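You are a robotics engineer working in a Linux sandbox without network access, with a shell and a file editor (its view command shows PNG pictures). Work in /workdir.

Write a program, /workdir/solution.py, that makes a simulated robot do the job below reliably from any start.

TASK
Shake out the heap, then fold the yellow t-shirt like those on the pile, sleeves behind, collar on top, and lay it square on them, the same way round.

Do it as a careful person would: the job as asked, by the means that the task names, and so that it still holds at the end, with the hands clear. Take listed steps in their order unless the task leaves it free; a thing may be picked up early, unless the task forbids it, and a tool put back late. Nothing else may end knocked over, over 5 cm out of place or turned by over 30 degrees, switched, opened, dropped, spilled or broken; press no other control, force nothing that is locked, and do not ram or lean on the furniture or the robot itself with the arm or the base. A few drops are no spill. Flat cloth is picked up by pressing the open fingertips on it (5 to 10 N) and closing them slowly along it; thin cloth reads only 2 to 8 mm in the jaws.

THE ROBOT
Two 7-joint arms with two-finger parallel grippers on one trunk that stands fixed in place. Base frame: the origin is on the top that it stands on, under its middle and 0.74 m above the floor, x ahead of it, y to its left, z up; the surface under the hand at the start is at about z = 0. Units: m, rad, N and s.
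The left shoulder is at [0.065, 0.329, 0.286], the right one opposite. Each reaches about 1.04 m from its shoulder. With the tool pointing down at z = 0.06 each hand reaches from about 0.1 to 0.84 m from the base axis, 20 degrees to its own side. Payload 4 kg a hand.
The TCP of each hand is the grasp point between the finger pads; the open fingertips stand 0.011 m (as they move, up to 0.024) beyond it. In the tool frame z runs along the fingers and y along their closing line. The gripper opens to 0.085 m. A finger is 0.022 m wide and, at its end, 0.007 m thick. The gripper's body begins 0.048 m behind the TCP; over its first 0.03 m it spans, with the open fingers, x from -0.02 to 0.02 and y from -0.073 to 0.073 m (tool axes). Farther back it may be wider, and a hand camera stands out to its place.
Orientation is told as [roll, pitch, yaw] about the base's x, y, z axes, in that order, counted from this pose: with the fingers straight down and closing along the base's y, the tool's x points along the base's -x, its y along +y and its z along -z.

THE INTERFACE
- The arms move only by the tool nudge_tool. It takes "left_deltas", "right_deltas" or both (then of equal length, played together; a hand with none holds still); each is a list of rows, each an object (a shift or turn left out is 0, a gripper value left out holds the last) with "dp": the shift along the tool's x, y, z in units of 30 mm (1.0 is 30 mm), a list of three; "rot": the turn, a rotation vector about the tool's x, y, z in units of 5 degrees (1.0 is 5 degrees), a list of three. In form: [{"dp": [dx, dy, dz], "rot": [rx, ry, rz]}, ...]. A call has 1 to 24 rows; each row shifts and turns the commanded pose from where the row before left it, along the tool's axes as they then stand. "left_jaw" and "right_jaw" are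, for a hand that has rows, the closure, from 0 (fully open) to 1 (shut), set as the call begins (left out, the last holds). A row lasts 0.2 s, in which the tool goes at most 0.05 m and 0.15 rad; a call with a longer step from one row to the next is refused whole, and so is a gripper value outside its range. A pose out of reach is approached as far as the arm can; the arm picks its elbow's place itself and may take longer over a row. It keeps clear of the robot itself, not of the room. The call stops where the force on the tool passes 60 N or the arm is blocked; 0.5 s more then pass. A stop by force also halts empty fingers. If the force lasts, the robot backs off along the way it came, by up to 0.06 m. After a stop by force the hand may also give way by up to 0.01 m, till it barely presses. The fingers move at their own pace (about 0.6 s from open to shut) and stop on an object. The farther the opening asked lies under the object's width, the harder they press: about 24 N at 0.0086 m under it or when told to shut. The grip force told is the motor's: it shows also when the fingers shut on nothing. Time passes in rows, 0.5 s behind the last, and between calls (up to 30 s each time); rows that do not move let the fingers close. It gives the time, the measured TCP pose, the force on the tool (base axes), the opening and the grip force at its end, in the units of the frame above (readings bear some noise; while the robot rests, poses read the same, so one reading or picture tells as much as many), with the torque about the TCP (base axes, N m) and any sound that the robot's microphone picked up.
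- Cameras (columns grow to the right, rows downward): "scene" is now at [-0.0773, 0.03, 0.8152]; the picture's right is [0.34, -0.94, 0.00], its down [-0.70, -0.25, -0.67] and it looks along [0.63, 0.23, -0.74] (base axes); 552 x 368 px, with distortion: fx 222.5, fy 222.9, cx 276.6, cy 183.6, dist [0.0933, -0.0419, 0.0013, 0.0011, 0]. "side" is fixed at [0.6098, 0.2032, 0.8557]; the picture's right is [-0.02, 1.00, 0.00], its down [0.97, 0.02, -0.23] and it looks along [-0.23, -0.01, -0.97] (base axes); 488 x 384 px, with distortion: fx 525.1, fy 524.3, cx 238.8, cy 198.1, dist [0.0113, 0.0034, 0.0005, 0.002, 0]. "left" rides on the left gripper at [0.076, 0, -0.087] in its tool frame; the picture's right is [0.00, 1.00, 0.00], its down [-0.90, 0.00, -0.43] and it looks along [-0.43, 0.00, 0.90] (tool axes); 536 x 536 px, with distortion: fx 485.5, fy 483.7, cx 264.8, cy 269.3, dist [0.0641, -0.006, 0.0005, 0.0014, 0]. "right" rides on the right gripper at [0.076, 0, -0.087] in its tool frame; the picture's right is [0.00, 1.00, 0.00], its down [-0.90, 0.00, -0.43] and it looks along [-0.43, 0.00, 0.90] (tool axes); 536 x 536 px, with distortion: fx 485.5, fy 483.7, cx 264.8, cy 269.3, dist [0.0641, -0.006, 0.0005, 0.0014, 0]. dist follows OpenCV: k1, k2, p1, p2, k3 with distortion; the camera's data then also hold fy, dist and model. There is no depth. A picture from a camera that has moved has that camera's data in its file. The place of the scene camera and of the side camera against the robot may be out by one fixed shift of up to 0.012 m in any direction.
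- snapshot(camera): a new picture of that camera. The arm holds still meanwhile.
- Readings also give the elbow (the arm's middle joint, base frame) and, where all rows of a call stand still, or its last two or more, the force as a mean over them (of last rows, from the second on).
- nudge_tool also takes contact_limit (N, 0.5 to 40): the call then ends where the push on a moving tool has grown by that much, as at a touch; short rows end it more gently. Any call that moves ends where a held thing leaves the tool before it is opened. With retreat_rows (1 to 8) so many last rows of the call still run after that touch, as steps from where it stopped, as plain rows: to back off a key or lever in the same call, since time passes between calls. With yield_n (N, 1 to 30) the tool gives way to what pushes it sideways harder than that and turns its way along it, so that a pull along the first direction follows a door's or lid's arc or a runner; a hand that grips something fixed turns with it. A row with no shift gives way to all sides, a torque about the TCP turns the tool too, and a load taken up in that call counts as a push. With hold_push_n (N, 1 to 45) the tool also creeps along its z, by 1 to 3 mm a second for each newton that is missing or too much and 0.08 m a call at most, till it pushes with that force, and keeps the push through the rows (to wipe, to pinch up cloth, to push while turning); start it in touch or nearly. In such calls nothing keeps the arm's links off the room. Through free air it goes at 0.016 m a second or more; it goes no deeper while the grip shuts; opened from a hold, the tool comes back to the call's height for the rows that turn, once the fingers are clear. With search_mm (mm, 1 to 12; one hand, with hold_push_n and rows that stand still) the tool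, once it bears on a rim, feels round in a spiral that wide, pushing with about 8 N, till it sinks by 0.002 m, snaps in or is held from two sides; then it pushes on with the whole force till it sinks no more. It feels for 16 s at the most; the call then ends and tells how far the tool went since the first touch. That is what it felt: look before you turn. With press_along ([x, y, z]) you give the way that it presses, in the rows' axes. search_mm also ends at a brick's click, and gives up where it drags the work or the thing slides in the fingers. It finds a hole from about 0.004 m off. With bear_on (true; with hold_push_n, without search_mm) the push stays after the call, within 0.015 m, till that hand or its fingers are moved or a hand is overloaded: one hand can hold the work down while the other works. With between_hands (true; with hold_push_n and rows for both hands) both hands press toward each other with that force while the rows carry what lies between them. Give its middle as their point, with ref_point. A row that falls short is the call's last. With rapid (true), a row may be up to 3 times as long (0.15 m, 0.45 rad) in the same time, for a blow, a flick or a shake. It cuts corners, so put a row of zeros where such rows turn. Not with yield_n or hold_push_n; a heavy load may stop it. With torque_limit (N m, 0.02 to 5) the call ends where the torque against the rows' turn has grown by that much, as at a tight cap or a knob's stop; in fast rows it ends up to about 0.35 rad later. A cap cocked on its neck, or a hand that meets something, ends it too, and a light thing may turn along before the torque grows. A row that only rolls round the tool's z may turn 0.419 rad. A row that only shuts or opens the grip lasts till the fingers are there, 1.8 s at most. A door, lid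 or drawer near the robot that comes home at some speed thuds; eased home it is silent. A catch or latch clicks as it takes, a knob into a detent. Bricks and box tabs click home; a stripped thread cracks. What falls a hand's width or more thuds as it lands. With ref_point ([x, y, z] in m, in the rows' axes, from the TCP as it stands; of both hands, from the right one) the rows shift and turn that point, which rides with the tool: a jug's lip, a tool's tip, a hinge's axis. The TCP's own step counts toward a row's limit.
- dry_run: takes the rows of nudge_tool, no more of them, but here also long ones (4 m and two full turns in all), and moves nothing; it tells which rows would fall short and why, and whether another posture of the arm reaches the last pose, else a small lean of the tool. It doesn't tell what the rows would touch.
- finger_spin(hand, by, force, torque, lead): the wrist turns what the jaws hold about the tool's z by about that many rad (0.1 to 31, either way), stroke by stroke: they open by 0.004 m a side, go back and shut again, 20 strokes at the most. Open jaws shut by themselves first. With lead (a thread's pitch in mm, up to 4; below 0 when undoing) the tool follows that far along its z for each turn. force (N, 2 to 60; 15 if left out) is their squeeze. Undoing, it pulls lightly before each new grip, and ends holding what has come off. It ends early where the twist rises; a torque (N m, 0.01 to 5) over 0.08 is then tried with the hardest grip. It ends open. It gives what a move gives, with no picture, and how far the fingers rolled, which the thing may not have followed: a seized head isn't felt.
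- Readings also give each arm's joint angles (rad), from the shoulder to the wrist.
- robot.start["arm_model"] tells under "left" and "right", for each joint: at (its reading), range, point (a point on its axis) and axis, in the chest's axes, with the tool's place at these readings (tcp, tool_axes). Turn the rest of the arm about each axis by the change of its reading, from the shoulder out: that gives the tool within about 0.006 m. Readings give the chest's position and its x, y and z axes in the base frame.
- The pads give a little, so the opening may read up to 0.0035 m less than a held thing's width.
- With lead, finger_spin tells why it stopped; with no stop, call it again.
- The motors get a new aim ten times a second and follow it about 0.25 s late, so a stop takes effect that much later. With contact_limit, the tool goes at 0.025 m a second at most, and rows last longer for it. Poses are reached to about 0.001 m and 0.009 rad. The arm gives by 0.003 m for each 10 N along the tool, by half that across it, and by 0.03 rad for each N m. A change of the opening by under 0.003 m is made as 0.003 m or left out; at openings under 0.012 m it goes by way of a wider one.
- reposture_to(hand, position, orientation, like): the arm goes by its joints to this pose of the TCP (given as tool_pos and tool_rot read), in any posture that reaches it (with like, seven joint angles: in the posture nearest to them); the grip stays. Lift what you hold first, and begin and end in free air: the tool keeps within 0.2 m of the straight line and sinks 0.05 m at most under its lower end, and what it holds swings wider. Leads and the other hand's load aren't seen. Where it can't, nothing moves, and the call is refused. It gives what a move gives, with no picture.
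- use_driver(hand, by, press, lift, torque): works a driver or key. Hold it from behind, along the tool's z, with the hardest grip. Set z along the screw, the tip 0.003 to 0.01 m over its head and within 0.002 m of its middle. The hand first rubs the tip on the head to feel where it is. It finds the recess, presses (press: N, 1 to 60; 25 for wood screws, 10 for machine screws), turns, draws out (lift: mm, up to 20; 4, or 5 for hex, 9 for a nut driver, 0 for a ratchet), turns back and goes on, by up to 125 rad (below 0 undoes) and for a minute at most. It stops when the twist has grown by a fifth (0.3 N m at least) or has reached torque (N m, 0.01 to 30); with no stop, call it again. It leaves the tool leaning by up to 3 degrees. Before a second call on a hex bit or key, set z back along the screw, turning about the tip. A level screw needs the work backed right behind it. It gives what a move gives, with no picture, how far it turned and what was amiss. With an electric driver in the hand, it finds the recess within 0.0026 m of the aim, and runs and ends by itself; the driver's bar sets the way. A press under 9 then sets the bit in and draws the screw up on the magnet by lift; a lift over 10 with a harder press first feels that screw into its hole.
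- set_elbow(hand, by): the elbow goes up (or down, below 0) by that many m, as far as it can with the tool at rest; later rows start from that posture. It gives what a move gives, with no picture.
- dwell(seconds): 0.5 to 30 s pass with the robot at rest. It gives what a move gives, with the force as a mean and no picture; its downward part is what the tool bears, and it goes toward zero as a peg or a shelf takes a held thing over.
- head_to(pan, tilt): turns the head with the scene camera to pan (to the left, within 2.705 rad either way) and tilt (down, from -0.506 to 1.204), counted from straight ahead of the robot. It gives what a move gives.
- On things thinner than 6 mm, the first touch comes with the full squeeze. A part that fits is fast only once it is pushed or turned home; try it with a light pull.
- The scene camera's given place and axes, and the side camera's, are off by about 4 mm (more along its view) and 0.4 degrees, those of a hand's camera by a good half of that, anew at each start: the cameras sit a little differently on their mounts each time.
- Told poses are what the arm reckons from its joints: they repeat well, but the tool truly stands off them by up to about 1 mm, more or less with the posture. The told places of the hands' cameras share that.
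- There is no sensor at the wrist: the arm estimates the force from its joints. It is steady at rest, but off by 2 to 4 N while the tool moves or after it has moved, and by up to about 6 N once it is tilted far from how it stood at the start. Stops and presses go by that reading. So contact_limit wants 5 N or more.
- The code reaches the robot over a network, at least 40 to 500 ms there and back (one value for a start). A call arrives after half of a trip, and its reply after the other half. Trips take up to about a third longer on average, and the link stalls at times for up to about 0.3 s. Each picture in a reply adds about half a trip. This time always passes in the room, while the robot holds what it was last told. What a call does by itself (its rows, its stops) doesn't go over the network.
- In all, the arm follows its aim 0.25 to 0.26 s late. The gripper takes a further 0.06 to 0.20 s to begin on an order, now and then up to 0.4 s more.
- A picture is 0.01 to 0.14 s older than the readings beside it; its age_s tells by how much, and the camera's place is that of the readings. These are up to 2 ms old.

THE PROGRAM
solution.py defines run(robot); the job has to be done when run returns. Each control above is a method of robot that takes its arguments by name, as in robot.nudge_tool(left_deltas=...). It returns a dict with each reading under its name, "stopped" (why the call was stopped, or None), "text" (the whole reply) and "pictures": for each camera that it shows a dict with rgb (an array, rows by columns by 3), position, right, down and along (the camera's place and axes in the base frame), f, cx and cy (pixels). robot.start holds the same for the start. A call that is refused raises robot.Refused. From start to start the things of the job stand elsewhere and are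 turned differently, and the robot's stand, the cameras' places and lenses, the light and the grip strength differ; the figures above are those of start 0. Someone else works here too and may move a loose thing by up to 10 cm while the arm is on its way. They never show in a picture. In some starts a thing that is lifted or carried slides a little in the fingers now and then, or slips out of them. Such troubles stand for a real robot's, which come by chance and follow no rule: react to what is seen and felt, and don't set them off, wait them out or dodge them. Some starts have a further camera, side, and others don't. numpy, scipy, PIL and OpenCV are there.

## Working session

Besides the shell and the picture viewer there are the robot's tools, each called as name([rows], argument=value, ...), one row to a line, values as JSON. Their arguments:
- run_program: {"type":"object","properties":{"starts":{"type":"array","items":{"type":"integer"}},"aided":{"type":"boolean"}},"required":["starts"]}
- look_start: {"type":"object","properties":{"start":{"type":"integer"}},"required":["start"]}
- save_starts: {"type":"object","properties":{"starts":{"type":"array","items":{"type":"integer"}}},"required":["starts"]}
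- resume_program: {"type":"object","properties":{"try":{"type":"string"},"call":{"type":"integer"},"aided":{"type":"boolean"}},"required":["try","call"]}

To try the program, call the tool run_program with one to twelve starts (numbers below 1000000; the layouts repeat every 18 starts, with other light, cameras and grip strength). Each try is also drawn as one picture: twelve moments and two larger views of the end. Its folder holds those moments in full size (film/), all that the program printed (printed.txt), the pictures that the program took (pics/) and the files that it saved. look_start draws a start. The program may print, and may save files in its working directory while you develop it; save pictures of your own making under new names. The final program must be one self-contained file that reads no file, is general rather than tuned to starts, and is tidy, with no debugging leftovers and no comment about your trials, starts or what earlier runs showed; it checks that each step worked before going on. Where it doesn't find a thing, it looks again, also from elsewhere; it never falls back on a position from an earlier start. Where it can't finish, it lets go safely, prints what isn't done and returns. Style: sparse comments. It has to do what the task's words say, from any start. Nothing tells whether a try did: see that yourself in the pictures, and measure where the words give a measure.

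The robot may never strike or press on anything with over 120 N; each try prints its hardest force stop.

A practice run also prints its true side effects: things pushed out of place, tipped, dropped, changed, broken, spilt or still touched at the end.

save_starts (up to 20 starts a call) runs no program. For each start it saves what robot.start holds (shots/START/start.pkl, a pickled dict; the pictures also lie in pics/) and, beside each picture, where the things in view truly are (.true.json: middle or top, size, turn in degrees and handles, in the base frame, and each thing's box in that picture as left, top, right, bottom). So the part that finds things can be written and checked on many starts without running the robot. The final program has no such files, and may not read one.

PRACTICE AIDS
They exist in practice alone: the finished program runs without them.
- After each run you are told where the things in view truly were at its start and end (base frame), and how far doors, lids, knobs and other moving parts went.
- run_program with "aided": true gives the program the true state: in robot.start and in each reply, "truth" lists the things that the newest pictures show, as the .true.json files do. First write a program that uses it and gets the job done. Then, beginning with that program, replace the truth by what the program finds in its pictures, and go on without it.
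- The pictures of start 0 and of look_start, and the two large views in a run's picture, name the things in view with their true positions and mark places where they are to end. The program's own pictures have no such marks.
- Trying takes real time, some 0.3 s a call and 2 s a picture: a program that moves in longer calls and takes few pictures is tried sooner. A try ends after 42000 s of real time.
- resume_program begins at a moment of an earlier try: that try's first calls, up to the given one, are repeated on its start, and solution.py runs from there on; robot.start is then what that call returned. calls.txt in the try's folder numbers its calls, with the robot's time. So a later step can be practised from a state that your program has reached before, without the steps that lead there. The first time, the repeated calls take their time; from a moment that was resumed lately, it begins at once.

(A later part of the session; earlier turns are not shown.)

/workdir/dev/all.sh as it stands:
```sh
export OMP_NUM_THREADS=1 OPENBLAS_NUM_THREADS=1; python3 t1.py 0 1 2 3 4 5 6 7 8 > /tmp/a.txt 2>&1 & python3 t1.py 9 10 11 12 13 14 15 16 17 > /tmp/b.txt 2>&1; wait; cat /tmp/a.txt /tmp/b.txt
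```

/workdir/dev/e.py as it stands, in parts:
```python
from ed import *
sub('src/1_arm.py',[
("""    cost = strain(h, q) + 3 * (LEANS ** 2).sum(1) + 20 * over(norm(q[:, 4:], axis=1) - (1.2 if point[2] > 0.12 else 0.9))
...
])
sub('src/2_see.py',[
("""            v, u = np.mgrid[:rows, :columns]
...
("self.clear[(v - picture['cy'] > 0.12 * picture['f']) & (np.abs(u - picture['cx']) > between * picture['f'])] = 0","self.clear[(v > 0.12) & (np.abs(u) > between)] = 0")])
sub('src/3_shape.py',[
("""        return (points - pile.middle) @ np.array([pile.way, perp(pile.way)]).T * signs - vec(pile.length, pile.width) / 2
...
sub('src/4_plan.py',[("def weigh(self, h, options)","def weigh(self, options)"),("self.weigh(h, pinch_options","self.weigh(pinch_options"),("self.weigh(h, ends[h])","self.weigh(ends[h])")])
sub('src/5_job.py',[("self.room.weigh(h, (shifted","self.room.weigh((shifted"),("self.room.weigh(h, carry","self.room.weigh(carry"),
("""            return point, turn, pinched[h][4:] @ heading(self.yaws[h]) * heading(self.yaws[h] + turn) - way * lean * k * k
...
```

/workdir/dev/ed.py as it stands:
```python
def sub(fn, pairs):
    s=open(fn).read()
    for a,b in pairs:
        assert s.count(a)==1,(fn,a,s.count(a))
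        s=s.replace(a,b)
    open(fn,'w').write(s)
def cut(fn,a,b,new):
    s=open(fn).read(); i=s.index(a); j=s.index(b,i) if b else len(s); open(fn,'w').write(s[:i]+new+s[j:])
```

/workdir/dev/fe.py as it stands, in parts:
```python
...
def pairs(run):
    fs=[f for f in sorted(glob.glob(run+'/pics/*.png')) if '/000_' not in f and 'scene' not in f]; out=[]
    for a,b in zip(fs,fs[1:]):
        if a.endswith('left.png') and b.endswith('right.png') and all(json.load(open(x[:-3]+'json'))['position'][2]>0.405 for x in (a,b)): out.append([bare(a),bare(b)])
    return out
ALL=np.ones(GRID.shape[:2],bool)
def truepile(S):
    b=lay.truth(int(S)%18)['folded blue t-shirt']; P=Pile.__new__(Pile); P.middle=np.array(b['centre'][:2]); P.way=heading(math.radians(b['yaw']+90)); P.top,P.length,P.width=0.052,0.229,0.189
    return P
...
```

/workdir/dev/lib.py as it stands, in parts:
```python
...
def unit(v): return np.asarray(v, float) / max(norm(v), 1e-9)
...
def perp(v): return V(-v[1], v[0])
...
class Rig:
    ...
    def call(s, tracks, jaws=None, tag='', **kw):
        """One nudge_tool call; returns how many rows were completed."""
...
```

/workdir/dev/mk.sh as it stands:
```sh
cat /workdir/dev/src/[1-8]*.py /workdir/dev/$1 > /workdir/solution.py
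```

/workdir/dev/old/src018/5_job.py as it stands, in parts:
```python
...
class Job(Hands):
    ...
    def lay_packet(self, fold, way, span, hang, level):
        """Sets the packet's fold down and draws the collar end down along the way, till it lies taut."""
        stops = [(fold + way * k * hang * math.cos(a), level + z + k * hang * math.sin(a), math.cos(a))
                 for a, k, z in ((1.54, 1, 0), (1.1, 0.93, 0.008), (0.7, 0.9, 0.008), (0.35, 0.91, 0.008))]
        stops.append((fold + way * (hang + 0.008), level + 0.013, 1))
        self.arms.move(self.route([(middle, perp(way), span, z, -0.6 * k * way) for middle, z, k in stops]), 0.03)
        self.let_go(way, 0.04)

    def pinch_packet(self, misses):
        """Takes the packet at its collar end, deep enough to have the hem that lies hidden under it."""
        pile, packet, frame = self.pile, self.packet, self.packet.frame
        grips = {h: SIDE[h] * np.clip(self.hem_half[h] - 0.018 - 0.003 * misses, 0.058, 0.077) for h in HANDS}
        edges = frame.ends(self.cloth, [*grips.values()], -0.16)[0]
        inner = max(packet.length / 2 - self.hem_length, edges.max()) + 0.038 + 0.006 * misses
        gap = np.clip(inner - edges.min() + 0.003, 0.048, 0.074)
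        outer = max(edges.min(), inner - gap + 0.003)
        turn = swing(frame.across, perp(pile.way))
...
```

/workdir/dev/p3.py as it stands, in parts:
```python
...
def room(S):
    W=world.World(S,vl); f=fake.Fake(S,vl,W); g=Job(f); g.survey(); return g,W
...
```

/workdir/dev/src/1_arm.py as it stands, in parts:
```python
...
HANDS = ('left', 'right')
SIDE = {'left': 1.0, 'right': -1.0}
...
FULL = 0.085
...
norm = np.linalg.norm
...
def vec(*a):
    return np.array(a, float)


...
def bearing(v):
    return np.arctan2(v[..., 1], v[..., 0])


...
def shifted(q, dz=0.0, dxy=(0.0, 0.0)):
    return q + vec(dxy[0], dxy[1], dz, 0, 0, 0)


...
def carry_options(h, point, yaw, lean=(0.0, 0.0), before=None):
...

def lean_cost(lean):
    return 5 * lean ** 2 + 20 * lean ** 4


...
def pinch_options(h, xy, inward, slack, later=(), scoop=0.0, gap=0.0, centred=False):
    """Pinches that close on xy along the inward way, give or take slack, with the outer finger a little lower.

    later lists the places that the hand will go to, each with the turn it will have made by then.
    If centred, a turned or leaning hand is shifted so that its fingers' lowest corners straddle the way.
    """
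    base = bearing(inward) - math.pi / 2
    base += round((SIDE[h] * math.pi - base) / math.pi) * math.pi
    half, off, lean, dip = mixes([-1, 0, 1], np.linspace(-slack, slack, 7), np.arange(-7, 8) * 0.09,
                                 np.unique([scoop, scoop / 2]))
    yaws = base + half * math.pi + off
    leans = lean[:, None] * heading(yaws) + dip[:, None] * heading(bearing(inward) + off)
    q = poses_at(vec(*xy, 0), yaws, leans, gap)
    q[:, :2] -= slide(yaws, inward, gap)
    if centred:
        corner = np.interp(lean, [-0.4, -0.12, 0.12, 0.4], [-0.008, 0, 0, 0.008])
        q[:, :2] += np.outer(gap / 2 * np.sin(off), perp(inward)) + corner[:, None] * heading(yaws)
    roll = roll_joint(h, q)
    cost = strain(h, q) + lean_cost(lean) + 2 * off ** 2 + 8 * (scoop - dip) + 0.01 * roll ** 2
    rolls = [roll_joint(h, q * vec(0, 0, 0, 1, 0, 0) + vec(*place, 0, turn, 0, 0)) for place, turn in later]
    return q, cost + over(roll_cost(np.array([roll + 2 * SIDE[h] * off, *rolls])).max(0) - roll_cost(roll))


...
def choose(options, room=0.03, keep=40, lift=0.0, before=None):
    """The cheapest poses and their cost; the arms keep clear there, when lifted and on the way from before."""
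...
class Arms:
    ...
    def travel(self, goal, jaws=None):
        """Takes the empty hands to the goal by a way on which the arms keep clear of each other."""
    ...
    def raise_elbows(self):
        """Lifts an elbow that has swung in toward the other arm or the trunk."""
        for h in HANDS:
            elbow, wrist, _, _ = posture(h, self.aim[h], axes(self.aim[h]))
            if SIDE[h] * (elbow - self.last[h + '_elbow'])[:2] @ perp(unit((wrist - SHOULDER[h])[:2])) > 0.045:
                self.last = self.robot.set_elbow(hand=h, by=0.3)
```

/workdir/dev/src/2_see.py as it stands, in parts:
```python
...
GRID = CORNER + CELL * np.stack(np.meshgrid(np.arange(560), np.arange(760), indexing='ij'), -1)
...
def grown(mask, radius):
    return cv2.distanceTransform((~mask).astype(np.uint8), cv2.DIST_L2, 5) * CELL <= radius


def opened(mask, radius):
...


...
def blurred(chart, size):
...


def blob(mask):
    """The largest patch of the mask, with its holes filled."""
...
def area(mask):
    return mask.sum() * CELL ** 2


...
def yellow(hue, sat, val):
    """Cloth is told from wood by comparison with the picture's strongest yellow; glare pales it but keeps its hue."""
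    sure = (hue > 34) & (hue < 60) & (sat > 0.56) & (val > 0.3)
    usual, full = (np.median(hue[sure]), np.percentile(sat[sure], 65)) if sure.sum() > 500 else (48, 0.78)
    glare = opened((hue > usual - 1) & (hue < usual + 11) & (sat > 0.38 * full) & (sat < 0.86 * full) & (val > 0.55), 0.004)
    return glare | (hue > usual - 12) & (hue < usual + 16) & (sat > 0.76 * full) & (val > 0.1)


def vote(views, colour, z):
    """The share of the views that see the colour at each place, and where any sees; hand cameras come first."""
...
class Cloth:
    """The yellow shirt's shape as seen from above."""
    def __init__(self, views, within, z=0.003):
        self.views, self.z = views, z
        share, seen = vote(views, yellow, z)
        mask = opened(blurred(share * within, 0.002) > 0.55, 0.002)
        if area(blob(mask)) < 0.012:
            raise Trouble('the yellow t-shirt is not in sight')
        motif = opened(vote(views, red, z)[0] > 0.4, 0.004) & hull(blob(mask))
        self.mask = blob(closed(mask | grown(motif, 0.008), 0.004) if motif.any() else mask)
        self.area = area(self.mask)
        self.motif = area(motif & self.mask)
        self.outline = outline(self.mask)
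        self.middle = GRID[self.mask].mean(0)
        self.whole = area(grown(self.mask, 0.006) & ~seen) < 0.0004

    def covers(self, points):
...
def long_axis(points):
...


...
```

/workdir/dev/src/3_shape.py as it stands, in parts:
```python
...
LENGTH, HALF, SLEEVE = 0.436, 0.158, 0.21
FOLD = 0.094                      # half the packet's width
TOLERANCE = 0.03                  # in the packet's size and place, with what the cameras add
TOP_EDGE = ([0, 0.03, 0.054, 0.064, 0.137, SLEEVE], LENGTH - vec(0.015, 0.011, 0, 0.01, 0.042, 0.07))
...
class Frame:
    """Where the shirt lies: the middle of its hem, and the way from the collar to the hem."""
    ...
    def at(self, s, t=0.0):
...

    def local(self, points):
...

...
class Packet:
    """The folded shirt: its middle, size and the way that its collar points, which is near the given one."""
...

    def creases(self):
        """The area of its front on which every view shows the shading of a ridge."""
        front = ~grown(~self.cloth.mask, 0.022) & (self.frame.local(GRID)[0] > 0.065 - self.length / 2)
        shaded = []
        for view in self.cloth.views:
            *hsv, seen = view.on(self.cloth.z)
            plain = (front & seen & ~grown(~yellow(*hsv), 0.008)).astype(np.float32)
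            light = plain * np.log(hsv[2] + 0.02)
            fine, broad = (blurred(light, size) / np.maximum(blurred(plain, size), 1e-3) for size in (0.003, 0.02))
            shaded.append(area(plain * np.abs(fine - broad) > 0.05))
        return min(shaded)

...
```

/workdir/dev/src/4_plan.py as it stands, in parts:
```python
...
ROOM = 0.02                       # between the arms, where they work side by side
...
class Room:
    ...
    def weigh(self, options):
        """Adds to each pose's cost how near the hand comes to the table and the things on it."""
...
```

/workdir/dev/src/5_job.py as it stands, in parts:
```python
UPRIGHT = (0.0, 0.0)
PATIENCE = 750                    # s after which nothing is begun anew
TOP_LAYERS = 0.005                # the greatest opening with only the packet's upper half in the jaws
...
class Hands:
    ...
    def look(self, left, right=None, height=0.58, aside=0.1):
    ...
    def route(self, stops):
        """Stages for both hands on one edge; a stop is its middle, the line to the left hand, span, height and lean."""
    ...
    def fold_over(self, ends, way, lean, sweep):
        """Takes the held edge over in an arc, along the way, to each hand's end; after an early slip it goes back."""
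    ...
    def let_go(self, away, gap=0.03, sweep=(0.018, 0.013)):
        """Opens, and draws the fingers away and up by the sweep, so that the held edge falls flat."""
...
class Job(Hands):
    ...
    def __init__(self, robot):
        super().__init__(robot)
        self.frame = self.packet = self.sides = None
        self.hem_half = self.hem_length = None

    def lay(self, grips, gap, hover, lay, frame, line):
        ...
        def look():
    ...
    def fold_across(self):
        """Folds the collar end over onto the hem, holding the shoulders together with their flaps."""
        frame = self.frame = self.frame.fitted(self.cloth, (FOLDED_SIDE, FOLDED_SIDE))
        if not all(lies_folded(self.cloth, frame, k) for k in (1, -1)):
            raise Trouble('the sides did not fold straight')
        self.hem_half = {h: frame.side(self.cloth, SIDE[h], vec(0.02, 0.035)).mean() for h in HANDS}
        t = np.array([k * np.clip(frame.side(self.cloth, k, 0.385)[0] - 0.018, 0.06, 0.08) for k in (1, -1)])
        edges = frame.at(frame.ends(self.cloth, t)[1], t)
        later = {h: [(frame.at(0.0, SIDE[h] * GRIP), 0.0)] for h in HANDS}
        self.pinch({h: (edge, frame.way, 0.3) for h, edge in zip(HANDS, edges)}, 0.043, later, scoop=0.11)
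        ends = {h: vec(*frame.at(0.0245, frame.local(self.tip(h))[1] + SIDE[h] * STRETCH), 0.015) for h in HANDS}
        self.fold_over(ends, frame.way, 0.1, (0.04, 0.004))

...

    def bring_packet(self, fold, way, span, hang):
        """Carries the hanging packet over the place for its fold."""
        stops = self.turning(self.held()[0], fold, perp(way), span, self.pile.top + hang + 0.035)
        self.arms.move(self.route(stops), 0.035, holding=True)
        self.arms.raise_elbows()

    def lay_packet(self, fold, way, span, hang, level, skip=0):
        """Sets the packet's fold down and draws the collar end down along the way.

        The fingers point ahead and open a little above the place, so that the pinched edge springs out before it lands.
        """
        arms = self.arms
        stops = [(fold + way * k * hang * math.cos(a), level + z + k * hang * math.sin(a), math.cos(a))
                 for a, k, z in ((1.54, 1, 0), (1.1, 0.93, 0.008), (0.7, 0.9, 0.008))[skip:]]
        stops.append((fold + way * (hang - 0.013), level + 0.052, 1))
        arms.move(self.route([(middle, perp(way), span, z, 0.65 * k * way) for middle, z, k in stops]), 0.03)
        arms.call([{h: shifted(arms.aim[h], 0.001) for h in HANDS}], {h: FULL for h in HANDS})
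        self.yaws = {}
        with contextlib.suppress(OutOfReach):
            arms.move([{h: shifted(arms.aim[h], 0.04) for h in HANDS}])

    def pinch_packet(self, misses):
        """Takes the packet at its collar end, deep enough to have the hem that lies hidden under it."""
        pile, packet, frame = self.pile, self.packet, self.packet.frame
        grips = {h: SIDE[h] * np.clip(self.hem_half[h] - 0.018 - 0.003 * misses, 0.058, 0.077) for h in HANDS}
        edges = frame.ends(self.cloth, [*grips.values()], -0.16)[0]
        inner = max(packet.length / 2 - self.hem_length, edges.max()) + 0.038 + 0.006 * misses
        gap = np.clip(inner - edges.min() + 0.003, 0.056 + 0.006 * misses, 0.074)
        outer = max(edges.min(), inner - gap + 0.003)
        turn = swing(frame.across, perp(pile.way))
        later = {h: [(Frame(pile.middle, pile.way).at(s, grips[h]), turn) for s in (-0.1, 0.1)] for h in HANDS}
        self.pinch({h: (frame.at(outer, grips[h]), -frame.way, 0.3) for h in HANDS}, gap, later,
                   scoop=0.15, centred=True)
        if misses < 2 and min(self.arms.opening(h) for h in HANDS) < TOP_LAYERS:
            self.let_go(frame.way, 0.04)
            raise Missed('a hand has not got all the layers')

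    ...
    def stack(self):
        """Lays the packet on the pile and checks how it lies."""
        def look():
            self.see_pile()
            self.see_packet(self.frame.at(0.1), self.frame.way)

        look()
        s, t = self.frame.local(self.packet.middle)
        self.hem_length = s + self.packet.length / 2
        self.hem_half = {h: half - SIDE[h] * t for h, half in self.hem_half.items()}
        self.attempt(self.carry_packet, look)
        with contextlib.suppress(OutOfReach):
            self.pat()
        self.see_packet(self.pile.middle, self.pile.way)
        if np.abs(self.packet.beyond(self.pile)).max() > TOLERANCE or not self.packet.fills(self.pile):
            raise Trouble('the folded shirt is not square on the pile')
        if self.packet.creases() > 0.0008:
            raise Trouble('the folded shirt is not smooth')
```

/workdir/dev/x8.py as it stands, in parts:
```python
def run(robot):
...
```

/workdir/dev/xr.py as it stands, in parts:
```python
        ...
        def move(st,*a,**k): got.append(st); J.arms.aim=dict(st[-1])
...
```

View /workdir/dev/v/a.png

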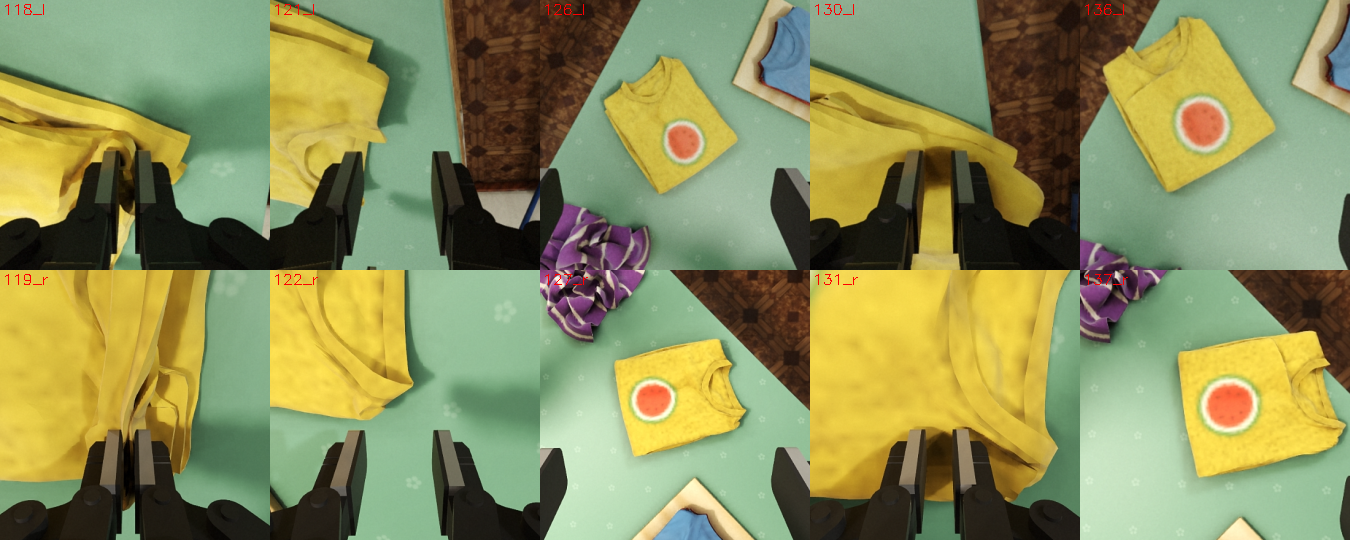

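```bash
cd /workdir/dev; python3 - <<'E'
from ed import sub
sub('src/5_job.py',[
("self.fold_over(ends, frame.way, 0.1, (0.04, 0.004))","self.fold_over(ends, frame.way, 0.1, (0.056, 0.007))"),
('''        """Sets the packet's fold down and draws the collar end down along the way.

        The fingers point ahead and open a little above the place, so that the pinched edge springs out before it lands.
        """
        arms = self.arms
        stops = [(fold + way * k * hang * math.cos(a), level + z + k * hang * math.sin(a), math.cos(a))
                 for a, k, z in ((1.54, 1, 0), (1.1, 0.93, 0.008), (0.7, 0.9, 0.008))[skip:]]
        stops.append((fold + way * (hang - 0.013), level + 0.052, 1))
        arms.move(self.route([(middle, perp(way), span, z, 0.65 * k * way) for middle, z, k in stops]), 0.03)
        arms.call([{h: shifted(arms.aim[h], 0.001) for h in HANDS}], {h: FULL for h in HANDS})
''','''        """Sets the packet's fold down and draws the collar end down along the way, till it lies taut.

        A deep pinch is opened higher up with the fingers pointing ahead, so that its edge springs out before it lands.
        """
        arms = self.arms
        arc = [(1.54, 1, 0), (1.1, 0.93, 0.008), (0.7, 0.9, 0.008), (0.35, 0.91, 0.008)][skip:-1 if self.deep else None]
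        ahead, height, lean = (-0.013, 0.052, 0.65) if self.deep else (0.008, 0.013, -0.6)
        stops = [(fold + way * k * hang * math.cos(a), z + k * hang * math.sin(a), math.cos(a)) for a, k, z in arc]
        stops.append((fold + way * (hang + ahead), height, 1))
        arms.move(self.route([(middle, perp(way), span, level + z, lean * k * way) for middle, z, k in stops]), 0.03)
        if not self.deep:
            self.let_go(way, 0.04)
            return
        arms.call([{h: shifted(arms.aim[h], 0.001) for h in HANDS}], {h: FULL for h in HANDS})
'''),
("        outer = max(edges.min(), inner - gap + 0.003)\n","        outer, self.deep = max(edges.min(), inner - gap + 0.003), gap > 0.064\n"),
("        self.hem_half = self.hem_length = None\n","        self.hem_half = self.hem_length = self.deep = None\n"),
("gap = np.clip(inner - edges.min() + 0.003, 0.056 + 0.006 * misses, 0.074)","gap = np.clip(inner - edges.min() + 0.003, 0.054 + 0.006 * misses, 0.074)"),
])
sub('src/2_see.py',[('''    glare = opened((hue > usual - 1) & (hue < usual + 11) & (sat > 0.38 * full) & (sat < 0.86 * full) & (val > 0.55), 0.004)
    return glare | (hue > usual - 12) & (hue < usual + 16) & (sat > 0.76 * full) & (val > 0.1)
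''','''    glare = (hue > usual - 1) & (hue < usual + 11) & (sat > 0.38 * full) & (sat < 0.86 * full) & (val > 0.55)
    return opened(glare, 0.004) | (hue > usual - 12) & (hue < usual + 16) & (sat > 0.76 * full) & (val > 0.1)
''')])
E
awk 'length>120{print FILENAME": "FNR}' src/[1-7]*.py
cat > mo.py <<'E'
# collar measures on table / pile
from fe import *
from multiprocessing import Pool
def one(run):
    S=int(run.split('start')[-1]); T=truepile(S); out=[]
    for L in pairs(run):
        try: m=blob(vote(L,yellow,0.015)[0]>0.55)
        except Exception: continue
        if not 0.028<area(m)<0.06: continue
        on=norm(GRID[m].mean(0)-T.middle)<0.08; z=0.067 if on else 0.015
        C=Cloth(L,ALL,z); r=opened(vote(L,red,z)[0]>0.4,0.004)&C.mask
        if area(r)<0.0015 or not C.whole or L[0].n<100: continue
        mo=GRID[r].mean(0); w=unit(C.middle-mo); ax=long_axis(C.outline); w=max((ax,-ax,perp(ax),-perp(ax)),key=lambda v:v@w); K=Packet(C,w)
        s,t=Frame(mo,-K.way).local(GRID); res=[]
        zone=~grown(~C.mask,0.012)&(s>0.045)&(s<0.085)
        for v in L:
            *hsv,seen=v.on(z); light=np.log(hsv[2]+0.02); d=blurred(light,0.006)-blurred(light,0.0012)
            res.append(area(zone&seen&(d>0.1))*1e4)
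        out.append('%s #%d %s L %.0f motif->collar %.0f crease %.1f edges %.1f %.1f'%(run[8:],L[0].n,'pile ' if on else 'table',K.length*1e3,((K.middle-mo)@K.way+K.length/2)*1e3,K.creases()*1e4,*res))
    return out
if __name__=='__main__':
    for r in Pool(2).map(one,sorted(sum([glob.glob(f'../runs/{r}_start*') for r in sys.argv[1:]],[]))): print(*r,sep='\n')
E
OMP_NUM_THREADS=1 python3 mo.py '02[1-8]' 030 031
```

```text
021_start394 #164 pile  L 206 motif->collar 133 crease 0.5 edges 1.1 0.1
022_start394 #168 pile  L 212 motif->collar 143 crease 0.0 edges 1.3 0.0
023_start394 #160 pile  L 231 motif->collar 161 crease 0.3 edges 1.3 0.0
024_start394 #158 pile  L 213 motif->collar 142 crease 0.0 edges 1.1 0.0
025_start394 #158 pile  L 216 motif->collar 147 crease 0.0 edges 1.1 0.0
026_start394 #158 pile  L 215 motif->collar 149 crease 0.0 edges 0.7 0.0
027_start394 #159 pile  L 228 motif->collar 158 crease 0.0 edges 1.4 0.0
028_start394 #159 pile  L 227 motif->collar 156 crease 0.0 edges 1.4 0.0
030_start387 #120 table L 213 motif->collar 140 crease 3.4 edges 2.5 1.9
030_start387 #151 pile  L 198 motif->collar 130 crease 5.8 edges 1.1 2.6
030_start396 #129 table L 216 motif->collar 159 crease 3.1 edges 0.6 0.1
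030_start396 #153 table L 207 motif->collar 152 crease 6.8 edges 0.7 0.2
030_start396 #183 pile  L 209 motif->collar 160 crease 4.7 edges 0.8 0.0

030_start398 #119 table L 217 motif->collar 163 crease 0.0 edges 0.5 1.3
030_start398 #148 pile  L 208 motif->collar 164 crease 4.0 edges 1.0 0.0
030_start399 #155 pile  L 208 motif->collar 158 crease 0.0 edges 0.0 2.8
030_start402 #118 table L 225 motif->collar 165 crease 2.2 edges 0.7 0.0
030_start402 #139 table L 208 motif->collar 148 crease 2.0 edges 0.9 0.0
030_start403 #131 table L 219 motif->collar 162 crease 2.1 edges 0.6 0.0
030_start403 #159 pile  L 219 motif->collar 162 crease 0.9 edges 0.7 0.0
030_start404 #115 table L 232 motif->collar 173 crease 3.8 edges 0.0 0.0
030_start404 #118 table L 206 motif->collar 149 crease 2.2 edges 0.0 0.3
030_start407 #122 table L 220 motif->collar 160 crease 3.7 edges 0.3 0.4
030_start407 #152 pile  L 221 motif->collar 164 crease 2.6 edges 0.2 0.2
030_start408 #121 table L 222 motif->collar 163 crease 5.9 edges 0.5 0.5
030_start408 #152 pile  L 222 motif->collar 164 crease 2.8 edges 0.2 0.1
030_start412 #120 table L 219 motif->collar 160 crease 0.0 edges 0.6 0.0
030_start412 #151 pile  L 218 motif->collar 160 crease 0.0 edges 1.1 0.0
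030_start413 #117 table L 241 motif->collar 177 crease 0.1 edges 0.0 0.0
030_start413 #122 table L 220 motif->collar 155 crease 0.0 edges 0.3 0.0
030_start413 #152 pile  L 217 motif->collar 156 crease 0.0 edges 1.4 0.0
031_start399 #126 table L 221 motif->collar 158 crease 0.0 edges 0.3 0.0
031_start399 #136 table L 220 motif->collar 153 crease 0.0 edges 0.2 0.0
```

```bash
cd /workdir/dev; python3 - <<'E'
from ed import sub
sub('src/1_arm.py',[('''def lean_cost(lean):
''','''def closing_yaw(h, way):
    """The easiest yaw at which the fingers close along the way."""
    yaw = bearing(way) - math.pi / 2
    return yaw + round((SIDE[h] * math.pi - yaw) / math.pi) * math.pi


def lean_cost(lean):
'''),('''    base = bearing(inward) - math.pi / 2
    base += round((SIDE[h] * math.pi - base) / math.pi) * math.pi
''',''),("    yaws = base + half * math.pi + off\n","    yaws = closing_yaw(h, inward) + half * math.pi + off\n")])
sub('src/2_see.py',[('''        self.middle = GRID[self.mask].mean(0)
''','''        self.middle = GRID[self.mask].mean(0)
        self.motif_middle = GRID[motif].mean(0) if motif.any() else self.middle
''')])
sub('src/3_shape.py',[('''    def creases(self):
''','''    def collar_lack(self):
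        """How much shorter the front is above its motif than on a shirt whose collar end lies flat."""
        return CHEST - self.length / 2 - (self.middle - self.cloth.motif_middle) @ self.way

    def creases(self):
'''),('''FOLD = 0.094                      # half the packet's width
''','''CHEST = 0.16                      # from the motif's middle to the collar's tips
FOLD = 0.094                      # half the packet's width
''')])
sub('src/5_job.py',[('''    def bring_packet(self''','''    def stroke_collar(self):
        """Strokes a collar end that stands up over the hem, just clear of the cloth under it."""
        frame, stages = self.frame, []
        for s, z in ((0.075, 0.09), (0.07, 0.042), (0.025, 0.028), (-0.04, 0.027), (-0.045, 0.08)):
            points = {h: vec(*frame.at(s, SIDE[h] * 0.064), z) for h in HANDS}
            options = {h: self.room.weigh(carry_options(h, points[h], closing_yaw(h, frame.way))) for h in HANDS}
            stages.append(choose(options, ROOM, before=stages[-1] if stages else None)[0])
        self.arms.travel(stages[0], {h: 0.015 for h in HANDS})
        self.arms.raise_elbows()
        self.arms.move(stages[1:], 0.025)

    def bring_packet(self'''),('''        look()
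        s, t = self.frame.local(self.packet.middle)
''','''        look()
        if self.packet.collar_lack() > 0.013:
            with contextlib.suppress(OutOfReach):
                self.stroke_collar()
            look()
        s, t = self.frame.local(self.packet.middle)
'''),("        if self.packet.creases() > 0.0008:\n","        if self.packet.creases() > 0.0008 or self.packet.collar_lack() > 0.02:\n")])
E
awk 'length>120{print FILENAME": "FNR}' src/[1-7]*.py
python3 - <<'E'
from fe import *
for S,n,z in (('399',123,0.015),('399',152,0.067),('387',120,0.015),('404',118,0.015),('413',122,0.015)):
    L=[L for L in pairs(f'../runs/030_start{S}') if L[0].n==n][0]; C=Cloth(L,ALL,z); w=unit(C.middle-C.motif_middle); ax=long_axis(C.outline); w=max((ax,-ax,perp(ax),-perp(ax)),key=lambda v:v@w); K=Packet(C,w); print(S,n,K.length,K.collar_lack())
E
cat x4.py; grep -n "motif\|red" world.py | head
```

```text
399 123 0.20002656970383131 0.014171711491662638
399 152 0.2045439901508891 0.007024601811283913
387 120 0.21270596338231618 0.02016950531106429
404 118 0.20643711302576612 0.010697053488321222
413 122 0.220054917632438 0.005332930345942434


def fr(f): return '%s %.1f'%(f.hem.round(3),math.degrees(bearing(f.way)))
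Job0,run0=Job,run
class Dev(Job0):
    def note(s,*a): s.robot.note(*a)
    def lay(s,grips,gap,hover,lay,frame,line):
        s.note('lay span %.2f to'%lay.span,fr(frame)); Job0.lay(s,grips,gap,hover,lay,frame,line)
    def see_cloth(s,*a,**k):
        Job0.see_cloth(s,*a,**k); C=s.cloth
        if not s.__dict__.get('flat'):
            hem,score=find_hem(C,s.frame); s.note('cloth area %.3f motif %.0f whole %s hem %.2f'%(C.area,C.motif*1e4,C.whole,score),*((fr(hem.fitted(C)),lies_flat(C,hem.fitted(C))) if hem else ()))
    def spread(s):
        s.flat=False; Job0.spread(s); s.flat=True
    def refit(s):
        Job0.refit(s); f=s.frame; S=np.arange(0.02,0.41,0.04)
        s.note('frame',fr(f),'sides',*[(f.side(s.cloth,k,S)*1000).round().astype(int) for k in (1,-1)],'ends',*(f.ends(s.cloth,np.linspace(-.066,.066,3))*1000).round().astype(int))
    def see_pile(s):
        Job0.see_pile(s); P=s.pile; s.note('pile',P.middle.round(4),'%.1f top %.3f size %.3f %.3f'%(math.degrees(bearing(P.way)),P.top,P.length,P.width))
    def see_packet(s,*a):
        try: Job0.see_packet(s,*a)
        finally:
            P=s.packet
            if P: s.note('packet',P.middle.round(4),'%.1f size %.3f %.3f fill %.2f motif %.0f'%(math.degrees(bearing(P.way)),P.length,P.width,s.cloth.area/P.length/P.width,s.cloth.motif*1e4),'crease %.1f'%(P.creases()*1e4),'beyond',(P.beyond(s.pile)*1000).round().astype(int).tolist() if norm(P.middle-s.pile.middle)<0.1 else '')
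    def pinch(s,*a,**k):
        try: Job0.pinch(s,*a,**k)
        except Missed as e: s.note('missed',e); raise
    def misfit(s,*a):
        r=Job0.misfit(s,*a)
        if r>0.0003: s.note('misfit',a[0],'%.0f'%(r*1e4))
        return r
    def attempt(s,step,again):
        def logged(n):
            try: return step(n)
            except Missed as e: s.note('attempt missed',e); raise
        return Job0.attempt(s,logged,again)
    def put_down(s):
        import sys; s.note('TROUBLE',repr(sys.exc_info()[1])); s.view('scene'); Job0.put_down(s)
        if s.__dict__.get('again'): raise StopIteration
        s.again=True
    def fold(s):
        if s.__dict__.get('again'): s.note('FLAT AGAIN'); raise StopIteration
        Job0.fold(s)
    def stack(s):
        Job0.stack(s); s.note('DONE')
        if REDO: raise Trouble('forced')
    def fold_in(s,side,at):
        s.note('fold_in',side,'%.3f'%at); Job0.fold_in(s,side,at)
Job=Dev; REDO=False; PATIENCE=300
def run(robot):
    try: run0(Logged(robot))
    except StopIteration: pass
5:        s.motif=False; s.m=m; T=lay.truth(S%18); s.T=T; st=pickle.load(open(f'/workdir/shots/{S%18}/start.pkl','rb'))
14:    def jaw(s,f,h,w): return max(w,0.008 if s.motif else 0.003)
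27:        if s.motif: fill(s.cloth.mean(0)+sq*0.03,s.z,(200,50,30))
38:        if abs(way@W.f.way)>0.8: W.motif=True; W.shape(W.f,[(-.002,.001),(-.015,.054),(0,.094),(.205,.094)])
48:            lay,W.f=W.next; W.next=None; W.z=0.002; W.motif=False; W.done=set()
```

```bash
cd /workdir/dev; sed -i 's/if self.packet.collar_lack() > 0.013:/if self.packet.collar_lack() > 0.012:/; s/^PATIENCE = 750 /PATIENCE = 600 /' src/5_job.py; sh mk.sh x4.py; sh all.sh 2>&1 | cut -c1-170 | grep -v "a layer slipped"; grep -c stroke_collar /tmp/f_start{0,5,9}/log.txt
```

```text
0 layout 0 sim 287 s, cpu 12 s unwinds ['15', '0', '2', '1'] 
# TROUBLE Trouble('the folded shirt is not smooth')
1 layout 1 sim 274 s, cpu 22 s unwinds ['13', '0', '0', '1'] 
32 [47.6|7] nudge spread/spread/lay_from_hem/lay/lay 24  WARN clearance 0.011
# TROUBLE Trouble('the folded shirt is not smooth')
196 [270.2|21] nudge spread/spread/lay_from_hem/lay/lay 24  WARN clearance 0.011
2 layout 2 sim 278 s, cpu 19 s unwinds ['12', '0', '0', '1'] 
161 [219.9|12] nudge stack/stack/see_packet/see_packet/see_cloth/see_cloth/look/travel 10  WARN clearance 0.003
# TROUBLE Trouble('the folded shirt is not smooth')
183 [252.6|16] nudge spread/spread/attempt/attempt/logged/<lambda>/lay_from_collar/lay_out/lay/lay/let_go 8  WARN clearance 0.007
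3 layout 3 sim 317 s, cpu 13 s unwinds ['21', '0', '6', '1'] 
# TROUBLE Trouble('the folded shirt is not smooth')
4 layout 4 sim 297 s, cpu 14 s unwinds ['17', '0', '5', '1'] 
# TROUBLE Trouble('the folded shirt is not smooth')
5 layout 5 sim 318 s, cpu 13 s unwinds ['23', '0', '6', '1'] 
# TROUBLE Trouble('the folded shirt is not smooth')
6 layout 6 sim 298 s, cpu 17 s unwinds ['16', '0', '5', '1'] 
# TROUBLE Trouble('the folded shirt is not smooth')
7 layout 7 sim 306 s, cpu 17 s unwinds ['18', '0', '6', '1'] 
# TROUBLE Trouble('the folded shirt is not smooth')
8 layout 8 sim 294 s, cpu 23 s unwinds ['15', '0', '2', '1'] 
85 [124.9|9] nudge fold/fold/attempt/attempt/logged/<lambda>/fold_across/pinch/pinch 5  WARN clearance 0.009
86 [126.4|9] nudge fold/fold/attempt/attempt/logged/<lambda>/fold_across/pinch/pinch 4  WARN clearance 0.008
112 [165.7|11] nudge stack/stack/attempt/attempt/logged/carry_packet/pinch_packet/pinch/pinch 5  WARN clearance 0.012
113 [167.2|11] nudge stack/stack/attempt/attempt/logged/carry_packet/pinch_packet/pinch/pinch 4  WARN clearance 0.012
# TROUBLE Trouble('the folded shirt is not smooth')
200 [288.1|22] nudge spread/spread/lay_from_hem/lay/lay 24  WARN clearance 0.010
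9 layout 9 sim 274 s, cpu 22 s unwinds ['12', '0', '1', '1'] 
# TROUBLE Trouble('the folded shirt is not smooth')
10 layout 10 sim 285 s, cpu 15 s unwinds ['11', '0', '5', '1'] 
# TROUBLE Trouble('the folded shirt is not smooth')
11 layout 11 sim 289 s, cpu 15 s unwinds ['13', '0', '4', '1'] 
# TROUBLE Trouble('the folded shirt is not smooth')
12 layout 12 sim 290 s, cpu 12 s unwinds ['17', '0', '5', '1'] 
# TROUBLE Trouble('the folded shirt is not smooth')
13 layout 13 sim 276 s, cpu 13 s unwinds ['13', '0', '1', '1'] 
# TROUBLE Trouble('the folded shirt is not smooth')
14 layout 14 sim 296 s, cpu 19 s unwinds ['18', '0', '2', '1'] 
20 [30.7|3] nudge spread/spread/shake_out/lay_out/lay/lay 19  WARN clearance 0.001
# TROUBLE Trouble('the folded shirt is not smooth')
15 layout 15 sim 275 s, cpu 18 s unwinds ['13', '0', '2', '1'] 
# TROUBLE Trouble('the folded shirt is not smooth')
16 layout 16 sim 307 s, cpu 22 s unwinds ['17', '0', '6', '1'] 
21 [34.0|3] nudge spread/spread/shake_out/lay_out/lay/lay/let_go 8  WARN clearance 0.003
# TROUBLE Trouble('the folded shirt is not smooth')
17 layout 17 sim 298 s, cpu 16 s unwinds ['15', '0', '4', '1'] 
86 [132.0|5] nudge fold/fold/attempt/attempt/logged/<lambda>/fold_across/pinch/pinch/travel 6  WARN clearance 0.011
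90 [135.2|5] nudge fold/fold/attempt/attempt/logged/<lambda>/fold_across/pinch/pinch 5  WARN clearance 0.010
91 [136.7|5] nudge fold/fold/attempt/attempt/logged/<lambda>/fold_across/pinch/pinch 4  WARN clearance 0.010
# TROUBLE Trouble('the folded shirt is not smooth')
/tmp/f_start0/log.txt:3
/tmp/f_start5/log.txt:3
/tmp/f_start9/log.txt:2
```

```bash
cd /workdir/dev; cat src/[1-7]*.py > ../solution.py; python3 -m py_compile ../solution.py; python3 -m pyflakes ../solution.py 2>/dev/null; md5sum ../solution.py; rm -rf old/src032; cp -r src old/src032
```

```text
16748f2dbf91089475ef3c86f0a4a33c  ../solution.py
```

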